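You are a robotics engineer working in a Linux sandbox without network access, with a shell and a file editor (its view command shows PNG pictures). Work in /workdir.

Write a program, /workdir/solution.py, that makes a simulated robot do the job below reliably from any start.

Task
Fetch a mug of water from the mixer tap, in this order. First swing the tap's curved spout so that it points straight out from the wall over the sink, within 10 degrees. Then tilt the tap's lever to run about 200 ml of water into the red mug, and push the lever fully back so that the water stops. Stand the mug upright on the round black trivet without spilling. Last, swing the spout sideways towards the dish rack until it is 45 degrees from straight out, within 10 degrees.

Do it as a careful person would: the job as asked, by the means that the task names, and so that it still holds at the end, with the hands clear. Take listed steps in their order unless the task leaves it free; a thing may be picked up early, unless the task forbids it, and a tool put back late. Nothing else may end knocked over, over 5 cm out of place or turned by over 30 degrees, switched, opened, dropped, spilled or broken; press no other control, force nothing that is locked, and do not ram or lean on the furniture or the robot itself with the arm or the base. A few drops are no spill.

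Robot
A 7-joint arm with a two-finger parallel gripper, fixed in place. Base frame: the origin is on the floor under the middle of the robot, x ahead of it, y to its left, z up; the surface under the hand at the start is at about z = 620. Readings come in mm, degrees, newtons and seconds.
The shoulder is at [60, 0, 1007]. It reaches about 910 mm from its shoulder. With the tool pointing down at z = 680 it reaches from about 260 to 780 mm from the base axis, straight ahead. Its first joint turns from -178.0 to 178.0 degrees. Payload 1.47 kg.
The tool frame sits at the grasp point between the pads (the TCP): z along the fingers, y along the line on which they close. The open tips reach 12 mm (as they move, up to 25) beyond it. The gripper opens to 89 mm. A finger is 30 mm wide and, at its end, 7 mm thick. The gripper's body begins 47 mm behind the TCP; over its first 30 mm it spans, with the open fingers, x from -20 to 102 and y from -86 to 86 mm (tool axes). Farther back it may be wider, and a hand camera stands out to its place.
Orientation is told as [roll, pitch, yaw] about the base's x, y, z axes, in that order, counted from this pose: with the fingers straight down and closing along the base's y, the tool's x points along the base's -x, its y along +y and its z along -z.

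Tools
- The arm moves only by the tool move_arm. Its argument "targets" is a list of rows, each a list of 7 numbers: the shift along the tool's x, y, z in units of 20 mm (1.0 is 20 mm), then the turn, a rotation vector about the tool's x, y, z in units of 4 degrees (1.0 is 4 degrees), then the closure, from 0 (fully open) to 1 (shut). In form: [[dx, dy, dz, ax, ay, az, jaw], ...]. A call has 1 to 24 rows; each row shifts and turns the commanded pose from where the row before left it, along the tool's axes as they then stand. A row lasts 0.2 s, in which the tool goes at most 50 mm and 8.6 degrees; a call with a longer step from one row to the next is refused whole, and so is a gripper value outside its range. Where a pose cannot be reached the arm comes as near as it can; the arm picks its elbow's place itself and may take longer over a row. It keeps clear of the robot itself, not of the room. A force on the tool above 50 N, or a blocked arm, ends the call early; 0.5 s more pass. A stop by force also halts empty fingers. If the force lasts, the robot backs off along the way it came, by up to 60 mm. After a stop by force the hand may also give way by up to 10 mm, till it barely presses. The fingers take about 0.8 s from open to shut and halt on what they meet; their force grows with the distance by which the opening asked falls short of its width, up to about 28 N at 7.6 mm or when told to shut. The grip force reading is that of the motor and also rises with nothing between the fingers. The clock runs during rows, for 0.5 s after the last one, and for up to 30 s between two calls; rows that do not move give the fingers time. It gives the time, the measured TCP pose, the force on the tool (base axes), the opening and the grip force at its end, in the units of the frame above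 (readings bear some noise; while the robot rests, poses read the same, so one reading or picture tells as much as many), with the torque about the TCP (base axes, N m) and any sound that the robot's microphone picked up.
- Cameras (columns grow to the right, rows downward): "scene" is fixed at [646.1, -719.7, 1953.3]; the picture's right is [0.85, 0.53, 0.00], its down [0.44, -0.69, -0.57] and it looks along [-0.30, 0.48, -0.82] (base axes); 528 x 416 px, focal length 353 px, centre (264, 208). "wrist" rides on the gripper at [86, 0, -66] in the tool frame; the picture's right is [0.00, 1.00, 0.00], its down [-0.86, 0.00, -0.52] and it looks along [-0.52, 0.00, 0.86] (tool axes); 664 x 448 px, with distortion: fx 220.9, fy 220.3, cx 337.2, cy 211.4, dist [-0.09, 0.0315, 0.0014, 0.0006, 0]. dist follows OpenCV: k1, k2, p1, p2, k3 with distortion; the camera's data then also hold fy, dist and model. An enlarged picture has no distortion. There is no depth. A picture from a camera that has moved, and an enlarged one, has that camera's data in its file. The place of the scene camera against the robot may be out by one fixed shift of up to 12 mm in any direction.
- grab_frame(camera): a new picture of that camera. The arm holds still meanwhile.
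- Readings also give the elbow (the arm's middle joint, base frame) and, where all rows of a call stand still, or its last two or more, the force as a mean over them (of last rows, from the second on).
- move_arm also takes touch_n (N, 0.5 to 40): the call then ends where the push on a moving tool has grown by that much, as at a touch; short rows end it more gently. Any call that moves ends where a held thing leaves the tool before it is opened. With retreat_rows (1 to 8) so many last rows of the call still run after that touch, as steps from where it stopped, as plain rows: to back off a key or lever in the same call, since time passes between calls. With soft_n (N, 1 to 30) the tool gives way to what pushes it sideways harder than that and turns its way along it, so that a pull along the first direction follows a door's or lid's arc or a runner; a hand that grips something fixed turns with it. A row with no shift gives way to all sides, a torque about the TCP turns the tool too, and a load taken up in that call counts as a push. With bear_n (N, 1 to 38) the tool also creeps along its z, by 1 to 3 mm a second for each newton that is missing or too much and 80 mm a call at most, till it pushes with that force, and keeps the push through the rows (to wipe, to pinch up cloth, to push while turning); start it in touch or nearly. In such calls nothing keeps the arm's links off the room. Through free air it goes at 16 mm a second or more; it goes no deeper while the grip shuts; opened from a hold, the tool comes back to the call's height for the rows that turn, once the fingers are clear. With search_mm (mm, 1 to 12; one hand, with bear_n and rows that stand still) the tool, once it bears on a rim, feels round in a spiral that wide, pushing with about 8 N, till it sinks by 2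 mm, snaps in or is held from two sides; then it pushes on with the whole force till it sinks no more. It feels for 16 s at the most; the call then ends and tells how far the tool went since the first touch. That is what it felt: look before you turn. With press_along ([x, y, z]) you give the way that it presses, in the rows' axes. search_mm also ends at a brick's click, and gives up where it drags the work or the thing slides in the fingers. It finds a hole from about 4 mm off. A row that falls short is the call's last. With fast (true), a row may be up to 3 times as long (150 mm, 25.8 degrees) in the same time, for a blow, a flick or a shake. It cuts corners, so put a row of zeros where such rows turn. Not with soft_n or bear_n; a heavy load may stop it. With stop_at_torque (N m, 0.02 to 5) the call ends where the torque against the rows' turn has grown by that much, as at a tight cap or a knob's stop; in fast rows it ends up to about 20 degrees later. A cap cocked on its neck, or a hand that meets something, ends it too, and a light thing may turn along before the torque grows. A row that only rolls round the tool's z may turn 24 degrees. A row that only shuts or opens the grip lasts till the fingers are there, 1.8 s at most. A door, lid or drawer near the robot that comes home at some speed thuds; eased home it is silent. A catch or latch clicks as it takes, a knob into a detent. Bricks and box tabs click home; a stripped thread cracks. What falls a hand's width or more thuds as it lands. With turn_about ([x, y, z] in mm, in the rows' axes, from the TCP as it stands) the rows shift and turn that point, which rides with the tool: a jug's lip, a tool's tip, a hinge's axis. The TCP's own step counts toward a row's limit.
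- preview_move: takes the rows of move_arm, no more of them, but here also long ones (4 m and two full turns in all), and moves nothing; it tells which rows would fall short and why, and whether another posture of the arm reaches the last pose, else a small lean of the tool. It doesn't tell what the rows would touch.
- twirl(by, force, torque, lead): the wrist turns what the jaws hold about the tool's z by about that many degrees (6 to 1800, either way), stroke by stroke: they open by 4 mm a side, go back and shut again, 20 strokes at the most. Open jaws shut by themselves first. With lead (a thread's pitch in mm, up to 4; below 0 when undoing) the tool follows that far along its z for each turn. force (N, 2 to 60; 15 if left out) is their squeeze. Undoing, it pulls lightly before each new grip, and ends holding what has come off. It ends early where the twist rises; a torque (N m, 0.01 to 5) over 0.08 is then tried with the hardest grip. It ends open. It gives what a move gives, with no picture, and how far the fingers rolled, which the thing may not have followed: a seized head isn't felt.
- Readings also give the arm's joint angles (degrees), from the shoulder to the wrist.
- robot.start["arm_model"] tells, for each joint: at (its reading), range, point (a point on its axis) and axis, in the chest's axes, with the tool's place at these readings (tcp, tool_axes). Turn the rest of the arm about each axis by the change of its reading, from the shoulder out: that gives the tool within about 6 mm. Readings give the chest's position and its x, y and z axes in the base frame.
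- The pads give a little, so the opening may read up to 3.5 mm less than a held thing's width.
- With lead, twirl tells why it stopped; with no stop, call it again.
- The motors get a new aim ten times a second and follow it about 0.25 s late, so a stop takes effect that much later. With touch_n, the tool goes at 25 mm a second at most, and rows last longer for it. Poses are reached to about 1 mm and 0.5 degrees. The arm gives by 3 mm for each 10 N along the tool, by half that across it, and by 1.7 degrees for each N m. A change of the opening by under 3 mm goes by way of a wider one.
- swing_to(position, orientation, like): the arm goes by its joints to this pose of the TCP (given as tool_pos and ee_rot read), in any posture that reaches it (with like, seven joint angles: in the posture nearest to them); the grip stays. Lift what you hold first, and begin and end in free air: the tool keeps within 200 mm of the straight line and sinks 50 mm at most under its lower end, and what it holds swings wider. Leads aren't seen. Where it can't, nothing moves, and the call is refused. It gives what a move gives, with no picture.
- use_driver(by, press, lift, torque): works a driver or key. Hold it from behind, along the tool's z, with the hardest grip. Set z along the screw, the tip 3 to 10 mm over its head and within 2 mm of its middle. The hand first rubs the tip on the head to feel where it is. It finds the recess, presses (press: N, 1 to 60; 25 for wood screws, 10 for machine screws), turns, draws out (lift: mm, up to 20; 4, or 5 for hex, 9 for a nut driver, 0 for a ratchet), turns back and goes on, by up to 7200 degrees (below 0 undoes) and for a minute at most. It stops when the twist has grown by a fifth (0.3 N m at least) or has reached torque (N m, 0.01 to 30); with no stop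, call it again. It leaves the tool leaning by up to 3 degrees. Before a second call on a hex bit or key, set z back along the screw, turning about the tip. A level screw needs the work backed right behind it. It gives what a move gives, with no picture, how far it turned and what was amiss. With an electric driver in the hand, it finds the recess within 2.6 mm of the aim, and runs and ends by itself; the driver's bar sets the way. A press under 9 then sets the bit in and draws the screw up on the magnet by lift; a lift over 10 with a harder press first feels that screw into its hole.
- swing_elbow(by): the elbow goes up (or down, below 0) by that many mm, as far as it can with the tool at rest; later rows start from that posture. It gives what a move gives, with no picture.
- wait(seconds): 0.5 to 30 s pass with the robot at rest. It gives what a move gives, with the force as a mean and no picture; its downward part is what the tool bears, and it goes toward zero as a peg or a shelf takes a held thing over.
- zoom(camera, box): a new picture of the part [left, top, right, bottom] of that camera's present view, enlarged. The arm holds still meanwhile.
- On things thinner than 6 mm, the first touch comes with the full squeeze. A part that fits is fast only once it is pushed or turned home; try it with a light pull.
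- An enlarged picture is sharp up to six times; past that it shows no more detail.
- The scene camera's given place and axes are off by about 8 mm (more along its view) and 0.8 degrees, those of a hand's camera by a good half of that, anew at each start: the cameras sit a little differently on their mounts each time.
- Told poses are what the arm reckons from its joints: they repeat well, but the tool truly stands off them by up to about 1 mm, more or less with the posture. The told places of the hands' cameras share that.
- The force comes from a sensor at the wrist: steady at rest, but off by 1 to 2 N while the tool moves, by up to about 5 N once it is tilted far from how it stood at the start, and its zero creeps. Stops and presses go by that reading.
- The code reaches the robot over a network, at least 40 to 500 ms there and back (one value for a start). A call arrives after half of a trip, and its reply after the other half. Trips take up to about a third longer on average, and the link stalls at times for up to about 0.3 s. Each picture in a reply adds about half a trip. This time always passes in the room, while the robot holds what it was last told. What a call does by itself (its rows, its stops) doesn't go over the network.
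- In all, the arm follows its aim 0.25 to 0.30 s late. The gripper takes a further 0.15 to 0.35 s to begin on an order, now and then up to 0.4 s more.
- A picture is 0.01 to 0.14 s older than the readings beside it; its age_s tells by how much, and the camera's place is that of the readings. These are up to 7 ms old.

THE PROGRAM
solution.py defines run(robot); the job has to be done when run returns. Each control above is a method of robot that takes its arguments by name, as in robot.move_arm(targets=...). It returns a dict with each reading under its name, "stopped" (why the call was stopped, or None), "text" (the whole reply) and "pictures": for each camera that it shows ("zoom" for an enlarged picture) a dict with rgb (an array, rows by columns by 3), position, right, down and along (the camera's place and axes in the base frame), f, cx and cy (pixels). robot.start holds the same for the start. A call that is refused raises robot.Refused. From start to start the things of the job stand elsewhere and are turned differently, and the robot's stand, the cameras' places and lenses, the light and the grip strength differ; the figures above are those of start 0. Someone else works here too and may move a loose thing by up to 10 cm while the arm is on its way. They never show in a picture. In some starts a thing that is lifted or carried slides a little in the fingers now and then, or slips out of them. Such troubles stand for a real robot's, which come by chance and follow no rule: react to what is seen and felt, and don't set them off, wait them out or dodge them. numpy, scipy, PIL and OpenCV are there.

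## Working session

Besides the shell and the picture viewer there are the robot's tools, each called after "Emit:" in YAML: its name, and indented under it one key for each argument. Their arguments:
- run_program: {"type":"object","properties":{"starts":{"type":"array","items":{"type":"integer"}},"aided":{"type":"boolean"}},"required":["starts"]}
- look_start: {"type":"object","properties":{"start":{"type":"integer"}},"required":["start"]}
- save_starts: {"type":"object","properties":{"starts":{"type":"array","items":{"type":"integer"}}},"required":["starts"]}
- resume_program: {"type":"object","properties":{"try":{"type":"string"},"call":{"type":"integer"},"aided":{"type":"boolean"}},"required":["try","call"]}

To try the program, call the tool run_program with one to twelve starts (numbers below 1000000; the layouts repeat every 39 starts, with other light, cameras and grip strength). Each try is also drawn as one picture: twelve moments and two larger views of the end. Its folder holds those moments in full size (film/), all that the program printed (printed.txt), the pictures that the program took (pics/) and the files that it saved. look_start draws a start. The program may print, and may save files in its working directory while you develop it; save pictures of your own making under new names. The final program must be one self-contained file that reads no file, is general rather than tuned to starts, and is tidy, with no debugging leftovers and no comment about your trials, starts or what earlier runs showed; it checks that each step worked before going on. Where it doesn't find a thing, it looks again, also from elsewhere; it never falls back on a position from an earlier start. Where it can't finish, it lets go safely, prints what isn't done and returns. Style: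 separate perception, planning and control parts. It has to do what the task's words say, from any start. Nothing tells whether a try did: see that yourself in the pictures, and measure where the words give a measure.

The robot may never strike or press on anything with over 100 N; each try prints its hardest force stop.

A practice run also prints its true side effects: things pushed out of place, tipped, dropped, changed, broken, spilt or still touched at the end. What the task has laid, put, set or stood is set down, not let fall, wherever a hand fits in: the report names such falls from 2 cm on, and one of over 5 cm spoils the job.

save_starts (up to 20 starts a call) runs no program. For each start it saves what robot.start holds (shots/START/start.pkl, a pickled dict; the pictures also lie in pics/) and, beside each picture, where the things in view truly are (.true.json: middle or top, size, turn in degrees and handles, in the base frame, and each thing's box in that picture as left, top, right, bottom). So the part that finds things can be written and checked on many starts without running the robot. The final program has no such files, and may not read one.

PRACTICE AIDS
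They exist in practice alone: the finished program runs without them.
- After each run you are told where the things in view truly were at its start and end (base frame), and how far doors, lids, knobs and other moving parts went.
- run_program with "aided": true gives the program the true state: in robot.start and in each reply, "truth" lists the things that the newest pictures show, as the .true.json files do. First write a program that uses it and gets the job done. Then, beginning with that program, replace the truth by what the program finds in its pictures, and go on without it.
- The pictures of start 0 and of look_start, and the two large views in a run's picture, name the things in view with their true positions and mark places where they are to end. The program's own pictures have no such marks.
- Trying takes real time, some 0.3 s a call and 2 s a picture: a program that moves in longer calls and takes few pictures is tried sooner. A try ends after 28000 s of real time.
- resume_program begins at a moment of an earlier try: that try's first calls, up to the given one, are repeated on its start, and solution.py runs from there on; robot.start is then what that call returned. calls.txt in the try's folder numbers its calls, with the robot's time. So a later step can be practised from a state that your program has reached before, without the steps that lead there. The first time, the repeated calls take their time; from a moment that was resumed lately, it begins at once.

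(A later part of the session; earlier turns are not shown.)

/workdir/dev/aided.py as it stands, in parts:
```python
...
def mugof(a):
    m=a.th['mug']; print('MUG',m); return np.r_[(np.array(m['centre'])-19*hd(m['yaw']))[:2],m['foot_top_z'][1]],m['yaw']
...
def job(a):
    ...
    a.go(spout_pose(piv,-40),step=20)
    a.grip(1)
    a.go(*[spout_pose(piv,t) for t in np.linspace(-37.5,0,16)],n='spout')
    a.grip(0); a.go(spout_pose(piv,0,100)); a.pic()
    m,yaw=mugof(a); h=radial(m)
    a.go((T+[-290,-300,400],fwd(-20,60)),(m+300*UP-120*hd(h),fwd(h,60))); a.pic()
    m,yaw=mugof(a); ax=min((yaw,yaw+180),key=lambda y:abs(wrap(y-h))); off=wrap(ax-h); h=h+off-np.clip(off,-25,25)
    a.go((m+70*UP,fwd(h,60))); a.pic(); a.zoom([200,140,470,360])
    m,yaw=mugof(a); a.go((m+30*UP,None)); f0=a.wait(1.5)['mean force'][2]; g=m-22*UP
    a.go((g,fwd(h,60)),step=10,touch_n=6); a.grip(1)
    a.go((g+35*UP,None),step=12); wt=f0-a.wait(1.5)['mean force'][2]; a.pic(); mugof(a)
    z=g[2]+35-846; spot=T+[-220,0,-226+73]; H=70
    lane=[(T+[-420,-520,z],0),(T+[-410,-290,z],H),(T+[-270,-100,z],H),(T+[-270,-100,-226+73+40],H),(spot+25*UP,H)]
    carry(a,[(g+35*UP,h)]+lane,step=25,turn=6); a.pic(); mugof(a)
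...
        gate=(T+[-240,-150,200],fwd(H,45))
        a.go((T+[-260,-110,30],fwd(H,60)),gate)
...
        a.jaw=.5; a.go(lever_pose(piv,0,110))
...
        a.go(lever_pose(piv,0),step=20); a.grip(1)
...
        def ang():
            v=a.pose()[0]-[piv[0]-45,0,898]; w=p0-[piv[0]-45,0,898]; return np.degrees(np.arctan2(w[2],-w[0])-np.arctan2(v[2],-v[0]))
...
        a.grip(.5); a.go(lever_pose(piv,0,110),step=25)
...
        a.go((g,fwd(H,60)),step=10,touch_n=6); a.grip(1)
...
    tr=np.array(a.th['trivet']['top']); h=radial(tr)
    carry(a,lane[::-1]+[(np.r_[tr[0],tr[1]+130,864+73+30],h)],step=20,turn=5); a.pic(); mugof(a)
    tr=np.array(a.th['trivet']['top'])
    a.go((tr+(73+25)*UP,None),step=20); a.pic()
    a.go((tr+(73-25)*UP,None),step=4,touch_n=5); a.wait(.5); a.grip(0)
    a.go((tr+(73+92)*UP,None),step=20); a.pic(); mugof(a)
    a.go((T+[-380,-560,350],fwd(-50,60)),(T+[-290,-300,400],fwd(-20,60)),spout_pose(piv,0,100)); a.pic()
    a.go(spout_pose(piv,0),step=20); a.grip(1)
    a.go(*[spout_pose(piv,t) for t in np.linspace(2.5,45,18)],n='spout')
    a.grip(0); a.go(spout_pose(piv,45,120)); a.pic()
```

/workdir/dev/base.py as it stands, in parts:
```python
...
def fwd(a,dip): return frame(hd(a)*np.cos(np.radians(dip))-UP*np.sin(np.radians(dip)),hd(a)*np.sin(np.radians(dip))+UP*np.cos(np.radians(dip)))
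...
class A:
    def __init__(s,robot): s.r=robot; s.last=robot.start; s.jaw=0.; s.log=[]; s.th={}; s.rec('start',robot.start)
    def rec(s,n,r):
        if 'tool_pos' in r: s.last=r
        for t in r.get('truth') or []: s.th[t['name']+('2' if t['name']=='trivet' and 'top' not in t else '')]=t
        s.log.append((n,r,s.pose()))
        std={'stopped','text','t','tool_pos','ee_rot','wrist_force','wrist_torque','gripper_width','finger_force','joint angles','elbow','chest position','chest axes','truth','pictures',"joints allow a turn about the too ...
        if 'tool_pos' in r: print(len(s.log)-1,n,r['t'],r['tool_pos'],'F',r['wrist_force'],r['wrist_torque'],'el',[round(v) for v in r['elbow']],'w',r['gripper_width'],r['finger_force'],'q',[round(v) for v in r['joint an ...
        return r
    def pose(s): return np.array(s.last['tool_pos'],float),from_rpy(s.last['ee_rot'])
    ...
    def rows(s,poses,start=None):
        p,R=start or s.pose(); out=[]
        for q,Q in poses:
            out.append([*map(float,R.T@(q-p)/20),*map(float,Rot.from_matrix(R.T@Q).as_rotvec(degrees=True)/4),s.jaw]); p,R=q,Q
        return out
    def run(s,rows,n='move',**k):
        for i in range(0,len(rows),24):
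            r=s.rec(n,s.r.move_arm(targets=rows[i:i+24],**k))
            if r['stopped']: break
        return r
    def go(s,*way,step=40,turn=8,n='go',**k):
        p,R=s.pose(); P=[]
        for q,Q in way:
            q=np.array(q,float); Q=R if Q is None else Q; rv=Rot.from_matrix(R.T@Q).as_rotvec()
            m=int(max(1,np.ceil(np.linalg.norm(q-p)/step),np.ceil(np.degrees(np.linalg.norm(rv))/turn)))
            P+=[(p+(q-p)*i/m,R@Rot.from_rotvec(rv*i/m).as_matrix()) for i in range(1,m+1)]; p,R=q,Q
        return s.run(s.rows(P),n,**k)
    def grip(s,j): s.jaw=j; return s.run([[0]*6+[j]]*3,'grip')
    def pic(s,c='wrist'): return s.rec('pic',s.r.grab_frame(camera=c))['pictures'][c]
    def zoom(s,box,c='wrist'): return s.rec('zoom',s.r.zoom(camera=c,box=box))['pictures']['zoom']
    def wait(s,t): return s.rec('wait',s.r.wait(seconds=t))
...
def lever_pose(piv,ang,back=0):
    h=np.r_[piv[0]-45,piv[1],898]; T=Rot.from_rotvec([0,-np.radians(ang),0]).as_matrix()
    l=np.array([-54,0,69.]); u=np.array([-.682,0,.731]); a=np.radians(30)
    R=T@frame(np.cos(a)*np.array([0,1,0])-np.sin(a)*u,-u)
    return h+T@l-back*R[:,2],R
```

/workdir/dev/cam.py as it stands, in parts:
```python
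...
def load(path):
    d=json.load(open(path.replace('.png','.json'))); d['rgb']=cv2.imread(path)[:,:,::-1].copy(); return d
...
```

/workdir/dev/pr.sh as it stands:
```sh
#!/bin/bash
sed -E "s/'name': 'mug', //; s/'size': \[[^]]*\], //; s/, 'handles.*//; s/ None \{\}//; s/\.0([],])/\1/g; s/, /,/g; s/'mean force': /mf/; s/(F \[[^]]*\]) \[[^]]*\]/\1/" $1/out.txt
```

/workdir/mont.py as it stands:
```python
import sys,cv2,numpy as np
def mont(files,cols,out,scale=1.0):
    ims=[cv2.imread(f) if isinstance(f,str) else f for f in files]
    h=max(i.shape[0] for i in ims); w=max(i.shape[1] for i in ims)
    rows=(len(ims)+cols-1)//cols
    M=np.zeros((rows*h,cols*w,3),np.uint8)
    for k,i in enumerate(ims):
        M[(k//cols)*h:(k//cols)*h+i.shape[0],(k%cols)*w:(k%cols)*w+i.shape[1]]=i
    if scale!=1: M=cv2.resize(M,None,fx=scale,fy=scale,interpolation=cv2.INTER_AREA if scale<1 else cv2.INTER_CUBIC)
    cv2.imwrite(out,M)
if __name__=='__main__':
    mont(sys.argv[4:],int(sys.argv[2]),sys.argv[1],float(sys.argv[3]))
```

View /workdir/view/a.png

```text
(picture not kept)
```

```bash
cd /workdir && python3 - <<'E'
s=open('dev/base.py').read()
s=s.replace("s.th[t['name']]=t","s.th[t['name']+('2' if t['name']=='trivet' and 'top' not in t else '')]=t")
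s=s.replace("r['stopped'],{k:v for k,v in r.items() if k not in std}","r['stopped'] and r['stopped'][:60],{k:v for k,v in r.items() if k not in std and not k.startswith('stopped')}")
s=s.replace("class A:","import builtins\n_out=open('out.txt','w')\ndef print(*a): builtins.print(*a,file=_out,flush=True)\nclass A:")
open('dev/base.py','w').write(s)
s=open('dev/aided.py').read()
i=s.index("    a.go((spot-10*UP,None),step=4"); j=s.index("    tr=np.array(a.th['trivet']['top']); h=radial")
s=s[:i]+'''    rng=np.random.default_rng(int(abs(a.r.start['tool_pos'][1])*10))
    for k in range(2):
        a.go((spot-25*UP,None),step=4,touch_n=4); a.wait(.5); a.grip(0)
        a.go((spot+92*UP,None),step=20); mugof(a)
        gate=(T+[-240,-150,200],fwd(H,45))
        a.go((T+[-260,-110,30],fwd(H,60)),gate)
        if k==0: a.pic()
        a.jaw=.5; a.go(lever_pose(piv,0,110))
        if k==0: a.pic()
        a.go(lever_pose(piv,0),step=20); a.grip(1)
        a.run(a.rows([lever_pose(piv,-2)],lever_pose(piv,0)),'seat'); p0=a.pose()[0]
        def ang():
            v=a.pose()[0]-[piv[0]-45,0,898]; w=p0-[piv[0]-45,0,898]; return np.degrees(np.arctan2(w[2],-w[0])-np.arctan2(v[2],-v[0]))
        OPEN=rng.uniform(7,14); W=max(.5,rng.uniform(22,38)/OPEN-2)
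        t1=a.run(a.rows([lever_pose(piv,t) for t in np.linspace(0,OPEN,4)[1:]],lever_pose(piv,-2)),'open')['t']; a1=ang()
        a.wait(W); a2=ang()
        t2=a.run(a.rows([lever_pose(piv,t) for t in np.linspace(OPEN,-3,4)[1:]],lever_pose(piv,OPEN)),'close')['t']; a3=ang()
        a.run(a.rows([lever_pose(piv,-1)],lever_pose(piv,-3)),'relax')
        a.grip(.5); a.go(lever_pose(piv,0,110),step=25)
        a.jaw=0; a.go(gate,(T+[-260,-110,30],fwd(H,60)),(spot+92*UP,None)); a.zoom([200,140,470,360]); m,_=mugof(a)
        a.go((m+30*UP,None)); f0=a.wait(1.5)['mean force'][2]; g=m-22*UP
        a.go((g,fwd(H,60)),step=10,touch_n=6); a.grip(1)
        a.go((g+25*UP,None),step=12); f1=a.wait(1.5)['mean force'][2]; a.pic(); mugof(a)
        builtins.print('POUR %.1f %.2f %.2f %.2f dt %.2f ml %.0f'%(OPEN,a1,a2,a3,t2-t1,(f0-f1-wt)/.00981),round(wt,2)); wt=f0-f1
'''+s[j:]
s=s.replace("a.go((m+30*UP,None)); a.wait(1.5); g=m-22*UP","a.go((m+30*UP,None)); f0=a.wait(1.5)['mean force'][2]; g=m-22*UP").replace("a.go((g+35*UP,None),step=12); a.wait(1.5);","a.go((g+35*UP,None),step=12); wt=f0-a.wait(1.5)['mean force'][2];").replace("(73-10)*UP","(73-25)*UP")
open('dev/aided.py','w').write(s)
E
sed -i 's/printed.txt/out.txt/' dev/pr.sh; cat dev/base.py dev/aided.py > solution.py
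```

```text
(no output)
```

Emit:
run_program:
  starts: [1,3,4,5,6]
  aided: true

```text
start 1: the program ran to its end; ended at 221 s after 100 calls; force stops 0; side effects: none; picture: runs/007_start1/film.png
truly, at the start (base frame, mm): tap spout middle [665.0, 227.0, 1127.0], turned to -40.0 degrees (shut 0.0, open 60.0); mug middle [223.0, -485.0, 893.0], turned 177.0 degrees; trivet top [290.0, -630.0, 864.0], turned -90.0 degrees; peg jaw middle [440.0, -175.0, 965.0], turned to -1.8 degrees (shut -12.0, open 22.0); clothes peg middle [440.0, -176.0, 950.0], turned -90.0 degrees
truly, at the end (base frame, mm): tap spout middle [670.0, 120.0, 1127.0], turned to 44.6 degrees (shut 0.0, open 60.0); mug middle [280.0, -625.0, 911.0], turned 137.0 degrees; hand soap pump middle [749.0, -87.0, 1008.0], slid to -0.0 (shut 0.0, open 12.0); peg jaw middle [440.0, -175.0, 965.0], turned to -1.8 degrees (shut -12.0, open 22.0); bottle wash pump middle [744.0, -153.0, 1008.0], slid to -0.0 (shut 0.0, open 12.0); brown cloth middle [580.0, -202.0, 926.0], its own corners [[454.0, -223.0, 900.0], [704.0, -226.0, 902.0], [703.0, -194.0, 871.0], [457.0, -197.0, 876.0]], 26% lying open; first sink socket switch middle [765.0, -66.0, 1542.0], turned to 0.0 degrees (shut 0.0, open 16.0); tap lever middle [664.0, 176.0, 916.0], turned to 0.0 degrees (shut 0.0, open 30.0); hand soap middle [751.0, -86.0, 914.0], turned -98.0 degrees; bottle wash middle [746.0, -153.0, 914.0], turned -85.0 degrees; second sink socket switch middle [765.0, -172.0, 1550.0], turned to 0.0 degrees (shut 0.0, open 16.0); clear plastic tub middle [595.0, -301.0, 921.0], turned -90.0 degrees; dish soap pump middle [743.0, 296.0, 1008.0], slid to -0.0 (shut 0.0, open 12.0)
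truly, parts that move: tap spout turns from 0 (shut) to 60 (open) degrees: -40 at the start, -40.1 to 44.6 on the way, 44.6 at the end; peg jaw turns from -12 (shut) to 22 (open) degrees: -1.8 at the start, -1.8 to -1.8 on the way, -1.8 at the end; first sink socket switch turns from 0 (shut) to 16 (open) degrees: 0 at the start, 0 to 0 on the way, 0 at the end; hand soap pump slides from 0 (shut) to 12 (open) mm: -0 at the start, -0 to -0 on the way, -0 at the end; bottle wash pump slides from 0 (shut) to 12 (open) mm: -0 at the start, -0 to -0 on the way, -0 at the end; second sink socket switch turns from 0 (shut) to 16 (open) degrees: 0 at the start, 0 to 0 on the way, 0 at the end; scouring cream flip cap turns from 0 (shut) to 150 (open) degrees: -0 at the start, -0 to -0 on the way, -0 at the end; dish soap pump slides from 0 (shut) to 12 (open) mm: -0 at the start, -0 to -0 on the way, -0 at the end
POUR 7.8 8.52 8.43 0.00 dt 4.90 ml 143 2.82
POUR 11.2 11.56 11.47 -0.09 dt 3.10 ml 122 4.22

start 3: the program ran to its end; ended at 184 s after 100 calls; force stops 0; side effects: none; picture: runs/007_start3/film.png
truly, at the start (base frame, mm): tap spout middle [665.0, 127.0, 1127.0], turned to -40.0 degrees (shut 0.0, open 60.0); mug middle [334.0, -582.0, 893.0], turned 3.0 degrees; trivet top [290.0, -730.0, 864.0], turned -90.0 degrees; peg jaw middle [440.0, -275.0, 965.0], turned to -1.8 degrees (shut -12.0, open 22.0); clothes peg middle [440.0, -276.0, 950.0], turned -90.0 degrees
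truly, at the end (base frame, mm): tap spout middle [670.0, 20.0, 1127.0], turned to 44.7 degrees (shut 0.0, open 60.0); mug middle [301.0, -743.0, 911.0], turned -47.0 degrees; hand soap pump middle [749.0, -187.0, 1008.0], slid to -0.0 (shut 0.0, open 12.0); peg jaw middle [440.0, -275.0, 965.0], turned to -1.8 degrees (shut -12.0, open 22.0); clothes peg middle [440.0, -276.0, 950.0], turned -90.0 degrees; bottle wash pump middle [744.0, -253.0, 1008.0], slid to -0.0 (shut 0.0, open 12.0); brown cloth middle [580.0, -302.0, 926.0], its own corners [[454.0, -323.0, 900.0], [704.0, -326.0, 902.0], [703.0, -294.0, 871.0], [457.0, -297.0, 876.0]], 26% lying open; first sink socket switch middle [765.0, -166.0, 1542.0], turned to 0.0 degrees (shut 0.0, open 16.0); tap lever middle [664.0, 76.0, 916.0], turned to 0.0 degrees (shut 0.0, open 30.0); hand soap middle [751.0, -186.0, 914.0], turned -98.0 degrees; bottle wash middle [746.0, -253.0, 914.0], turned -85.0 degrees; second sink socket switch middle [765.0, -272.0, 1550.0], turned to 0.0 degrees (shut 0.0, open 16.0); clear plastic tub middle [595.0, -401.0, 921.0], turned -90.0 degrees; dish soap pump middle [743.0, 196.0, 1008.0], slid to -0.0 (shut 0.0, open 12.0)
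truly, parts that move: tap spout turns from 0 (shut) to 60 (open) degrees: -40 at the start, -40.3 to 44.7 on the way, 44.7 at the end; peg jaw turns from -12 (shut) to 22 (open) degrees: -1.8 at the start, -1.8 to -1.8 on the way, -1.8 at the end; hand soap pump slides from 0 (shut) to 12 (open) mm: -0 at the start, -0 to -0 on the way, -0 at the end; bottle wash pump slides from 0 (shut) to 12 (open) mm: -0 at the start, -0 to -0 on the way, -0 at the end; first sink socket switch turns from 0 (shut) to 16 (open) degrees: 0 at the start, 0 to 0 on the way, 0 at the end; second sink socket switch turns from 0 (shut) to 16 (open) degrees: 0 at the start, 0 to 0 on the way, 0 at the end; scouring cream flip cap turns from 0 (shut) to 150 (open) degrees: -0 at the start, -0 to -0 on the way, -0 at the end; dish soap pump slides from 0 (shut) to 12 (open) mm: -0 at the start, -0 to -0 on the way, -0 at the end
POUR 8.8 9.24 9.24 -0.06 dt 3.00 ml 39 3.45
POUR 13.9 14.75 14.75 -0.23 dt 2.40 ml 166 3.83

start 4: the program ran to its end; ended at 214 s after 100 calls; force stops 0; side effects: none; picture: runs/007_start4/film.png
truly, at the start (base frame, mm): tap spout middle [715.0, 227.0, 1127.0], turned to -40.0 degrees (shut 0.0, open 60.0); mug middle [330.0, -508.0, 894.0], turned -90.0 degrees; trivet top [340.0, -630.0, 864.0], turned -90.0 degrees; peg jaw middle [490.0, -175.0, 965.0], turned to -1.8 degrees (shut -12.0, open 22.0); clothes peg middle [490.0, -176.0, 950.0], turned -90.0 degrees; beige cloth middle [327.0, -295.0, 848.0], its own corners [[204.0, -205.0, 821.0], [238.0, -431.0, 850.0], [452.0, -381.0, 848.0], [407.0, -159.0, 850.0]], 99% lying open; dotted bowl middle [544.0, -362.0, 901.0], turned -90.0 degrees
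truly, at the end (base frame, mm): tap spout middle [720.0, 120.0, 1127.0], turned to 44.9 degrees (shut 0.0, open 60.0); mug middle [340.0, -649.0, 911.0], turned -92.0 degrees; hand soap pump middle [799.0, -87.0, 1008.0], slid to -0.0 (shut 0.0, open 12.0); peg jaw middle [490.0, -175.0, 965.0], turned to -1.8 degrees (shut -12.0, open 22.0); clothes peg middle [490.0, -176.0, 950.0], turned -90.0 degrees; bottle wash pump middle [794.0, -153.0, 1008.0], slid to -0.0 (shut 0.0, open 12.0); brown cloth middle [630.0, -202.0, 926.0], its own corners [[504.0, -223.0, 900.0], [754.0, -226.0, 902.0], [753.0, -194.0, 871.0], [507.0, -197.0, 876.0]], 26% lying open; tap lever middle [714.0, 176.0, 916.0], turned to 0.0 degrees (shut 0.0, open 30.0); hand soap middle [801.0, -86.0, 914.0], turned -98.0 degrees; bottle wash middle [796.0, -153.0, 914.0], turned -85.0 degrees; second sink socket switch middle [815.0, -172.0, 1550.0], turned to 0.0 degrees (shut 0.0, open 16.0); clear plastic tub middle [645.0, -301.0, 921.0], turned -90.0 degrees; dish soap pump middle [793.0, 296.0, 1008.0], slid to -0.0 (shut 0.0, open 12.0)
truly, parts that move: tap spout turns from 0 (shut) to 60 (open) degrees: -40 at the start, -40 to 44.9 on the way, 44.9 at the end; peg jaw turns from -12 (shut) to 22 (open) degrees: -1.8 at the start, -1.8 to -1.8 on the way, -1.8 at the end; hand soap pump slides from 0 (shut) to 12 (open) mm: -0 at the start, -0 to -0 on the way, -0 at the end; bottle wash pump slides from 0 (shut) to 12 (open) mm: -0 at the start, -0 to -0 on the way, -0 at the end; second sink socket switch turns from 0 (shut) to 16 (open) degrees: 0 at the start, 0 to 0 on the way, 0 at the end; scouring cream flip cap turns from 0 (shut) to 150 (open) degrees: -0 at the start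, -0 to -0 on the way, -0 at the end; dish soap pump slides from 0 (shut) to 12 (open) mm: -0 at the start, -0 to -0 on the way, -0 at the end; tap lever turns from 0 (shut) to 30 (open) degrees: 0 at the start, 0 to 9.4 on the way, 0 at the end
POUR 9.0 9.32 9.42 -0.08 dt 4.40 ml 124 3.08
POUR 7.1 7.31 7.31 -0.05 dt 5.60 ml 114 4.3

start 5: the program ran to its end; ended at 190 s after 100 calls; force stops 0; side effects: none; picture: runs/007_start5/film.png
truly, at the start (base frame, mm): tap spout middle [715.0, 127.0, 1127.0], turned to -40.0 degrees (shut 0.0, open 60.0); mug middle [330.0, -608.0, 894.0], turned -90.0 degrees; trivet top [340.0, -730.0, 864.0], turned -90.0 degrees
truly, at the end (base frame, mm): tap spout middle [720.0, 20.0, 1127.0], turned to 44.7 degrees (shut 0.0, open 60.0); mug middle [339.0, -749.0, 911.0], turned -95.0 degrees; hand soap pump middle [799.0, -187.0, 1008.0], slid to -0.0 (shut 0.0, open 12.0); peg jaw middle [490.0, -275.0, 965.0], turned to -1.8 degrees (shut -12.0, open 22.0); clothes peg middle [490.0, -276.0, 950.0], turned -90.0 degrees; bottle wash pump middle [794.0, -253.0, 1008.0], slid to -0.0 (shut 0.0, open 12.0); brown cloth middle [630.0, -302.0, 926.0], its own corners [[504.0, -323.0, 900.0], [754.0, -326.0, 902.0], [753.0, -294.0, 871.0], [507.0, -297.0, 876.0]], 26% lying open; first sink socket switch middle [815.0, -166.0, 1542.0], turned to 0.0 degrees (shut 0.0, open 16.0); tap lever middle [714.0, 76.0, 916.0], turned to 0.0 degrees (shut 0.0, open 30.0); hand soap middle [801.0, -186.0, 914.0], turned -98.0 degrees; bottle wash middle [796.0, -253.0, 914.0], turned -85.0 degrees; second sink socket switch middle [815.0, -272.0, 1550.0], turned to 0.0 degrees (shut 0.0, open 16.0);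 clear plastic tub middle [645.0, -401.0, 921.0], turned -90.0 degrees; dish soap pump middle [793.0, 196.0, 1008.0], slid to -0.0 (shut 0.0, open 12.0)
truly, parts that move: tap spout turns from 0 (shut) to 60 (open) degrees: -40 at the start, -40 to 44.7 on the way, 44.7 at the end; peg jaw turns from -12 (shut) to 22 (open) degrees: -1.8 at the start, -1.8 to -1.8 on the way, -1.8 at the end; hand soap pump slides from 0 (shut) to 12 (open) mm: -0 at the start, -0 to -0 on the way, -0 at the end; bottle wash pump slides from 0 (shut) to 12 (open) mm: -0 at the start, -0 to -0 on the way, -0 at the end; first sink socket switch turns from 0 (shut) to 16 (open) degrees: 0 at the start, 0 to 0 on the way, 0 at the end; second sink socket switch turns from 0 (shut) to 16 (open) degrees: 0 at the start, 0 to 0 on the way, 0 at the end; scouring cream flip cap turns from 0 (shut) to 150 (open) degrees: -0 at the start, -0 to -0 on the way, -0 at the end; dish soap pump slides from 0 (shut) to 12 (open) mm: -0 at the start, -0 to -0 on the way, -0 at the end
POUR 11.0 11.51 11.61 -0.14 dt 2.90 ml 97 3.06
POUR 8.7 9.25 9.43 -0.13 dt 4.00 ml 110 4.01

start 6: the program ran to its end; ended at 168 s after 99 calls; force stops 2, the hardest at 63 N; side effects: peg was pushed out of place; teat brush was pushed out of place; teaspoon was pushed out of place; clear tub was pushed out of place; teaspoon was pushed out of place; dotted bowl was pushed out of place; picture: runs/007_start6/film.png
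truly, at the start (base frame, mm): tap spout middle [765.0, 177.0, 1127.0], turned to -40.0 degrees (shut 0.0, open 60.0); mug middle [380.0, -558.0, 894.0], turned -90.0 degrees; trivet top [390.0, -680.0, 864.0], turned -90.0 degrees; peg jaw middle [540.0, -225.0, 965.0], turned to -1.8 degrees (shut -12.0, open 22.0); clothes peg middle [540.0, -226.0, 950.0], turned -90.0 degrees
truly, at the end (base frame, mm): tap spout middle [770.0, 70.0, 1127.0], turned to 44.9 degrees (shut 0.0, open 60.0); mug middle [576.0, 50.0, 667.0], turned 30.0 degrees; trivet top [390.0, -680.0, 864.0], turned -90.0 degrees; hand soap pump middle [849.0, -137.0, 1008.0], slid to -0.0 (shut 0.0, open 12.0); bottle wash pump middle [844.0, -203.0, 1008.0], slid to -0.0 (shut 0.0, open 12.0); first sink socket switch middle [865.0, -116.0, 1542.0], turned to 0.0 degrees (shut 0.0, open 16.0); tap lever middle [764.0, 126.0, 916.0], turned to 0.0 degrees (shut 0.0, open 30.0); hand soap middle [851.0, -136.0, 914.0], turned -98.0 degrees; bottle wash middle [846.0, -203.0, 914.0], turned -85.0 degrees; peg jaw middle [400.0, -305.0, 974.0], turned to -1.8 degrees (shut -12.0, open 22.0); second sink socket switch middle [865.0, -222.0, 1550.0], turned to 0.0 degrees (shut 0.0, open 16.0); dish soap pump middle [843.0, 246.0, 1008.0], slid to -0.0 (shut 0.0, open 12.0)
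truly, parts that move: tap spout turns from 0 (shut) to 60 (open) degrees: -40 at the start, -40 to 45.1 on the way, 44.9 at the end; peg jaw turns from -12 (shut) to 22 (open) degrees: -1.8 at the start, -1.8 to -1.8 on the way, -1.8 at the end; hand soap pump slides from 0 (shut) to 12 (open) mm: -0 at the start, -0 to -0 on the way, -0 at the end; bottle wash pump slides from 0 (shut) to 12 (open) mm: -0 at the start, -0 to -0 on the way, -0 at the end; first sink socket switch turns from 0 (shut) to 16 (open) degrees: 0 at the start, 0 to 0 on the way, 0 at the end; second sink socket switch turns from 0 (shut) to 16 (open) degrees: 0 at the start, 0 to 0 on the way, 0 at the end; scouring cream flip cap turns from 0 (shut) to 150 (open) degrees: -0 at the start, -0 to -0 on the way, -0 at the end; dish soap pump slides from 0 (shut) to 12 (open) mm: -0 at the start, -0 to -0 on the way, -0 at the end
POUR 11.6 12.31 12.26 0.24 dt 2.30 ml 62 3.17
POUR 11.8 12.47 12.33 -0.06 dt 2.60 ml 121 3.78
```

```bash
cd /workdir; dev/pr.sh runs/007_start6 | tail -24 | head -17; echo; for s in 1 3 4 5 6; do echo start $s; dev/pr.sh runs/007_start$s | grep -E "wait" | awk '{print $3,$9,$NF}' | sed 's/{mf\[.*,//; s/\]}//' | tr '\n' ';'; echo;  dev/pr.sh runs/007_start$s | grep -E "leant|slid|sound|short|left" | cut -c1-300; done
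```

```text
73 go 126.5 [606.7,125.2,785.4] F [0.8,0,0] el [247,-58,1231] w 88.8 0.0 q [-26,32,35,119,25,23,-90]
MUG {'centre': [618,141,667],'yaw': 45,'tilt': 0,'foot_top_z': [620,715]
75 go 127.6 [605.6,128.3,745.2] F [1,-0.1,-0.4] el [269,-64,1210] w 88.8 0.1 q [-25,38,34,119,25,18,-92]
76 wait 129.7 [605.1,128.3,745] F [0.9,-0.3,-0.2] el [268,-64,1210] w 88.8 0.0 q [-25,38,34,119,25,18,-92] None {mf[0.84,-0.23,0]}
77 go 132.4 [604.3,126.8,692.3] F [0.5,-0.3,0.1] el [294,-73,1175] w 88.8 0.0 q [-24,47,33,117,23,13,-95]
78 grip 134.2 [604.7,127.2,693.7] F [-0.4,-0.8,3.2] el [294,-74,1175] w 77.3 27.6 q [-24,47,33,117,23,13,-95] None {mf[0.54,-0.27,1.58]}
79 go 135.3 [604,127.3,716.7] F [0.9,-0.2,-5] el [283,-71,1191] w 77.3 27.8 q [-25,43,34,118,24,15,-93]
80 wait 137.4 [604.2,127.8,717.4] F [0.9,-0.1,-4.8] el [282,-71,1192] w 77.3 27.5 q [-25,43,34,118,24,15,-93] None {mf[0.88,-0.23,-4.97]}
MUG {'centre': [617,142,691],'yaw': 45,'tilt': 0,'foot_top_z': [644,739]
82 carry 139.8 [556.9,26.5,757.4] F [0.7,-0.3,0.1] el [217,-105,1237] w 0.0 15.4 q [-44,31,40,129,28,22,-105] stopped in row 9: the held thing left the tool; the commande {}
MUG {'centre': [576,50,667],'yaw': 30,'tilt': 0,'foot_top_z': [620,715]
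84 go 142.4 [521.5,-84,797.2] F [0.3,0.4,0.5] el [169,-106,1263] w 0.0 22.5 q [-56,22,38,128,23,38,-113] stopped in row 10: the force on the tool passed its limit at {'stops so far': '1,the hardest at 63 N'}
86 go 143.6 [521.3,-83.4,797.5] F [0.5,0.5,0.1] el [169,-108,1262] w 0.0 22.3 q [-57,22,38,128,24,39,-114] stopped in row 3: the force on the tool changed by as much a {'stops so far': '1,the hardest at 63 N'}
87 wait 144.7 [521.3,-83,796.9] F [0.9,1,0.3] el [169,-108,1262] w 0.0 22.1 q [-57,22,38,128,24,39,-114] None {mf[0.78,0.8,0.57],'stops so far': '1,the hardest at 63 N'}
88 grip 146.8 [521.4,-82.9,796.8] F [0.4,2.5,-0.5] el [169,-108,1262] w 88.4 0.2 q [-57,22,38,128,24,38,-114] None {mf[0.45,1.78,0.1],'stops so far': '1,the hardest at 63 N'}
89 go 148.8 [506.1,-139.5,828.8] F [1.8,1.1,-0.4] el [158,-115,1264] w 86.6 1.9 q [-61,22,35,120,18,53,-121] stopped in row 7: the force on the tool passed its limit at  {'stops so far': '2,the hardest at 63 N'}
MUG {'centre': [576,50,667],'yaw': 30,'tilt': 0,'foot_top_z': [620,715]

start 1
40.9 w -0.24;50.3 w -3.06;65.6 w -2.32;88.6 w 1.35;107.6 w 0.6;117.4 w -3.62;122.1 w -2.87;142.8 w 1.42;162.3 w 0.58;171.9 w -4.84;195.4 w -5.06;
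start 3
32.7 w 0.69;41.8 w -2.76;55.3 w -3.28;72.9 w -0.01;88.5 w -0.46;97.0 w -4.29;100.6 w -4;117.5 w -0.03;133.2 w -0.32;141.1 w -5.78;162.2 w -1.85;
start 4
38.1 w 0.16;47.5 w -2.92;63.8 w -2.55;85.0 w 0.28;102.8 w 0.42;112.3 w -3.88;116.8 w -2.92;138.5 w 0.26;157.0 w 0.27;165.8 w -5.15;188.2 w -2.81;
start 5
33.4 w -0.87;42.0 w -3.93;56.4 w -2.46;75.2 w 2.04;92.2 w 0.54;100.9 w -3.47;104.6 w -2.99;123.0 w 1.98;139.0 w 0.45;147.7 w -4.64;167.4 w -3.05;
start 6
30.8 w 1.1;38.8 w -2.07;52.9 w -2.94;69.3 w -0.6;86.0 w -0.12;93.6 w -3.9;97.1 w -3.23;113.8 w -0.7;129.7 w 0;137.4 w -4.97;144.7 w N'};
82 carry 139.8 [556.9,26.5,757.4] F [0.7,-0.3,0.1] el [217,-105,1237] w 0.0 15.4 q [-44,31,40,129,28,22,-105] stopped in row 9: the held thing left the tool; the commande {}
```

```bash
cd /workdir && python3 - <<'E'
import pickle,cv2,numpy as np
from mont import mont
ims=[]
for s in (1,3,4,5,6):
    L=pickle.load(open(f'runs/007_start{s}/log.pkl','rb'))
    Z=[r['pictures']['zoom'] for n,r,_ in L if 'zoom' in r['pictures']]
    ims.append([z['rgb'][90:400,180:490,::-1].copy() for z in Z])
    if s in(3,6): print(s,[(n[:2],round(r['tool_pos'][2]),r.get('mean force',r['wrist_force'])[2]) for n,r,_ in L if 'tool_pos' in r and abs(r['ee_rot'][1]-30)<2 and r['t']<145])
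mont([ims[s][k] for k in range(3) for s in range(5)],5,'view/a.png')
E
```

```text
3 [('sw', 1300, 0.5), ('go', 1241, 0.7), ('go', 1012, 0.3), ('go', 971, 0.4), ('wa', 971, 0.69), ('go', 918, 0.3), ('gr', 918, 0.58), ('go', 953, -2.7), ('wa', 953, -2.76), ('ca', 954, -3.1), ('ca', 718, -3.2), ('go', 693, -2.1), ('wa', 693, -3.28), ('gr', 692, -0.97), ('go', 785, -0.6), ('go', 830, -0.6), ('go', 784, -0.6), ('go', 745, -0.6), ('wa', 745, -0.46), ('go', 693, -0.4), ('gr', 693, -0.27), ('go', 718, -3.8), ('wa', 718, -4.29), ('go', 693, -1.9), ('wa', 693, -4.0), ('gr', 693, -1.56), ('go', 785, -0.6), ('go', 830, -0.4), ('go', 786, -0.7), ('go', 745, -0.3), ('wa', 745, -0.32), ('go', 693, -0.2), ('gr', 693, -0.26), ('go', 717, -5.9), ('wa', 717, -5.78)]
6 [('sw', 1300, 1.0), ('go', 1245, 1.3), ('go', 1011, 1.1), ('go', 972, 0.8), ('wa', 972, 1.1), ('go', 920, 0.8), ('gr', 920, 0.95), ('go', 955, -2.1), ('wa', 955, -2.07), ('ca', 955, -3.4), ('ca', 718, -3.1), ('go', 706, -2.7), ('wa', 706, -2.94), ('gr', 706, -0.48), ('go', 785, -0.1), ('go', 830, -0.3), ('go', 785, -0.3), ('go', 745, -0.1), ('wa', 745, -0.12), ('go', 692, -0.1), ('gr', 693, 0.13), ('go', 718, -3.6), ('wa', 718, -3.9), ('go', 693, -2.8), ('wa', 693, -3.23), ('gr', 693, -0.95), ('go', 785, -0.2), ('go', 830, -0.5), ('go', 785, 0.0), ('go', 745, -0.4), ('wa', 745, 0.0), ('go', 692, 0.1), ('gr', 694, 1.58), ('go', 717, -5.0), ('wa', 717, -4.97), ('ca', 757, 0.1), ('go', 798, 0.1), ('wa', 797, 0.57)]
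```

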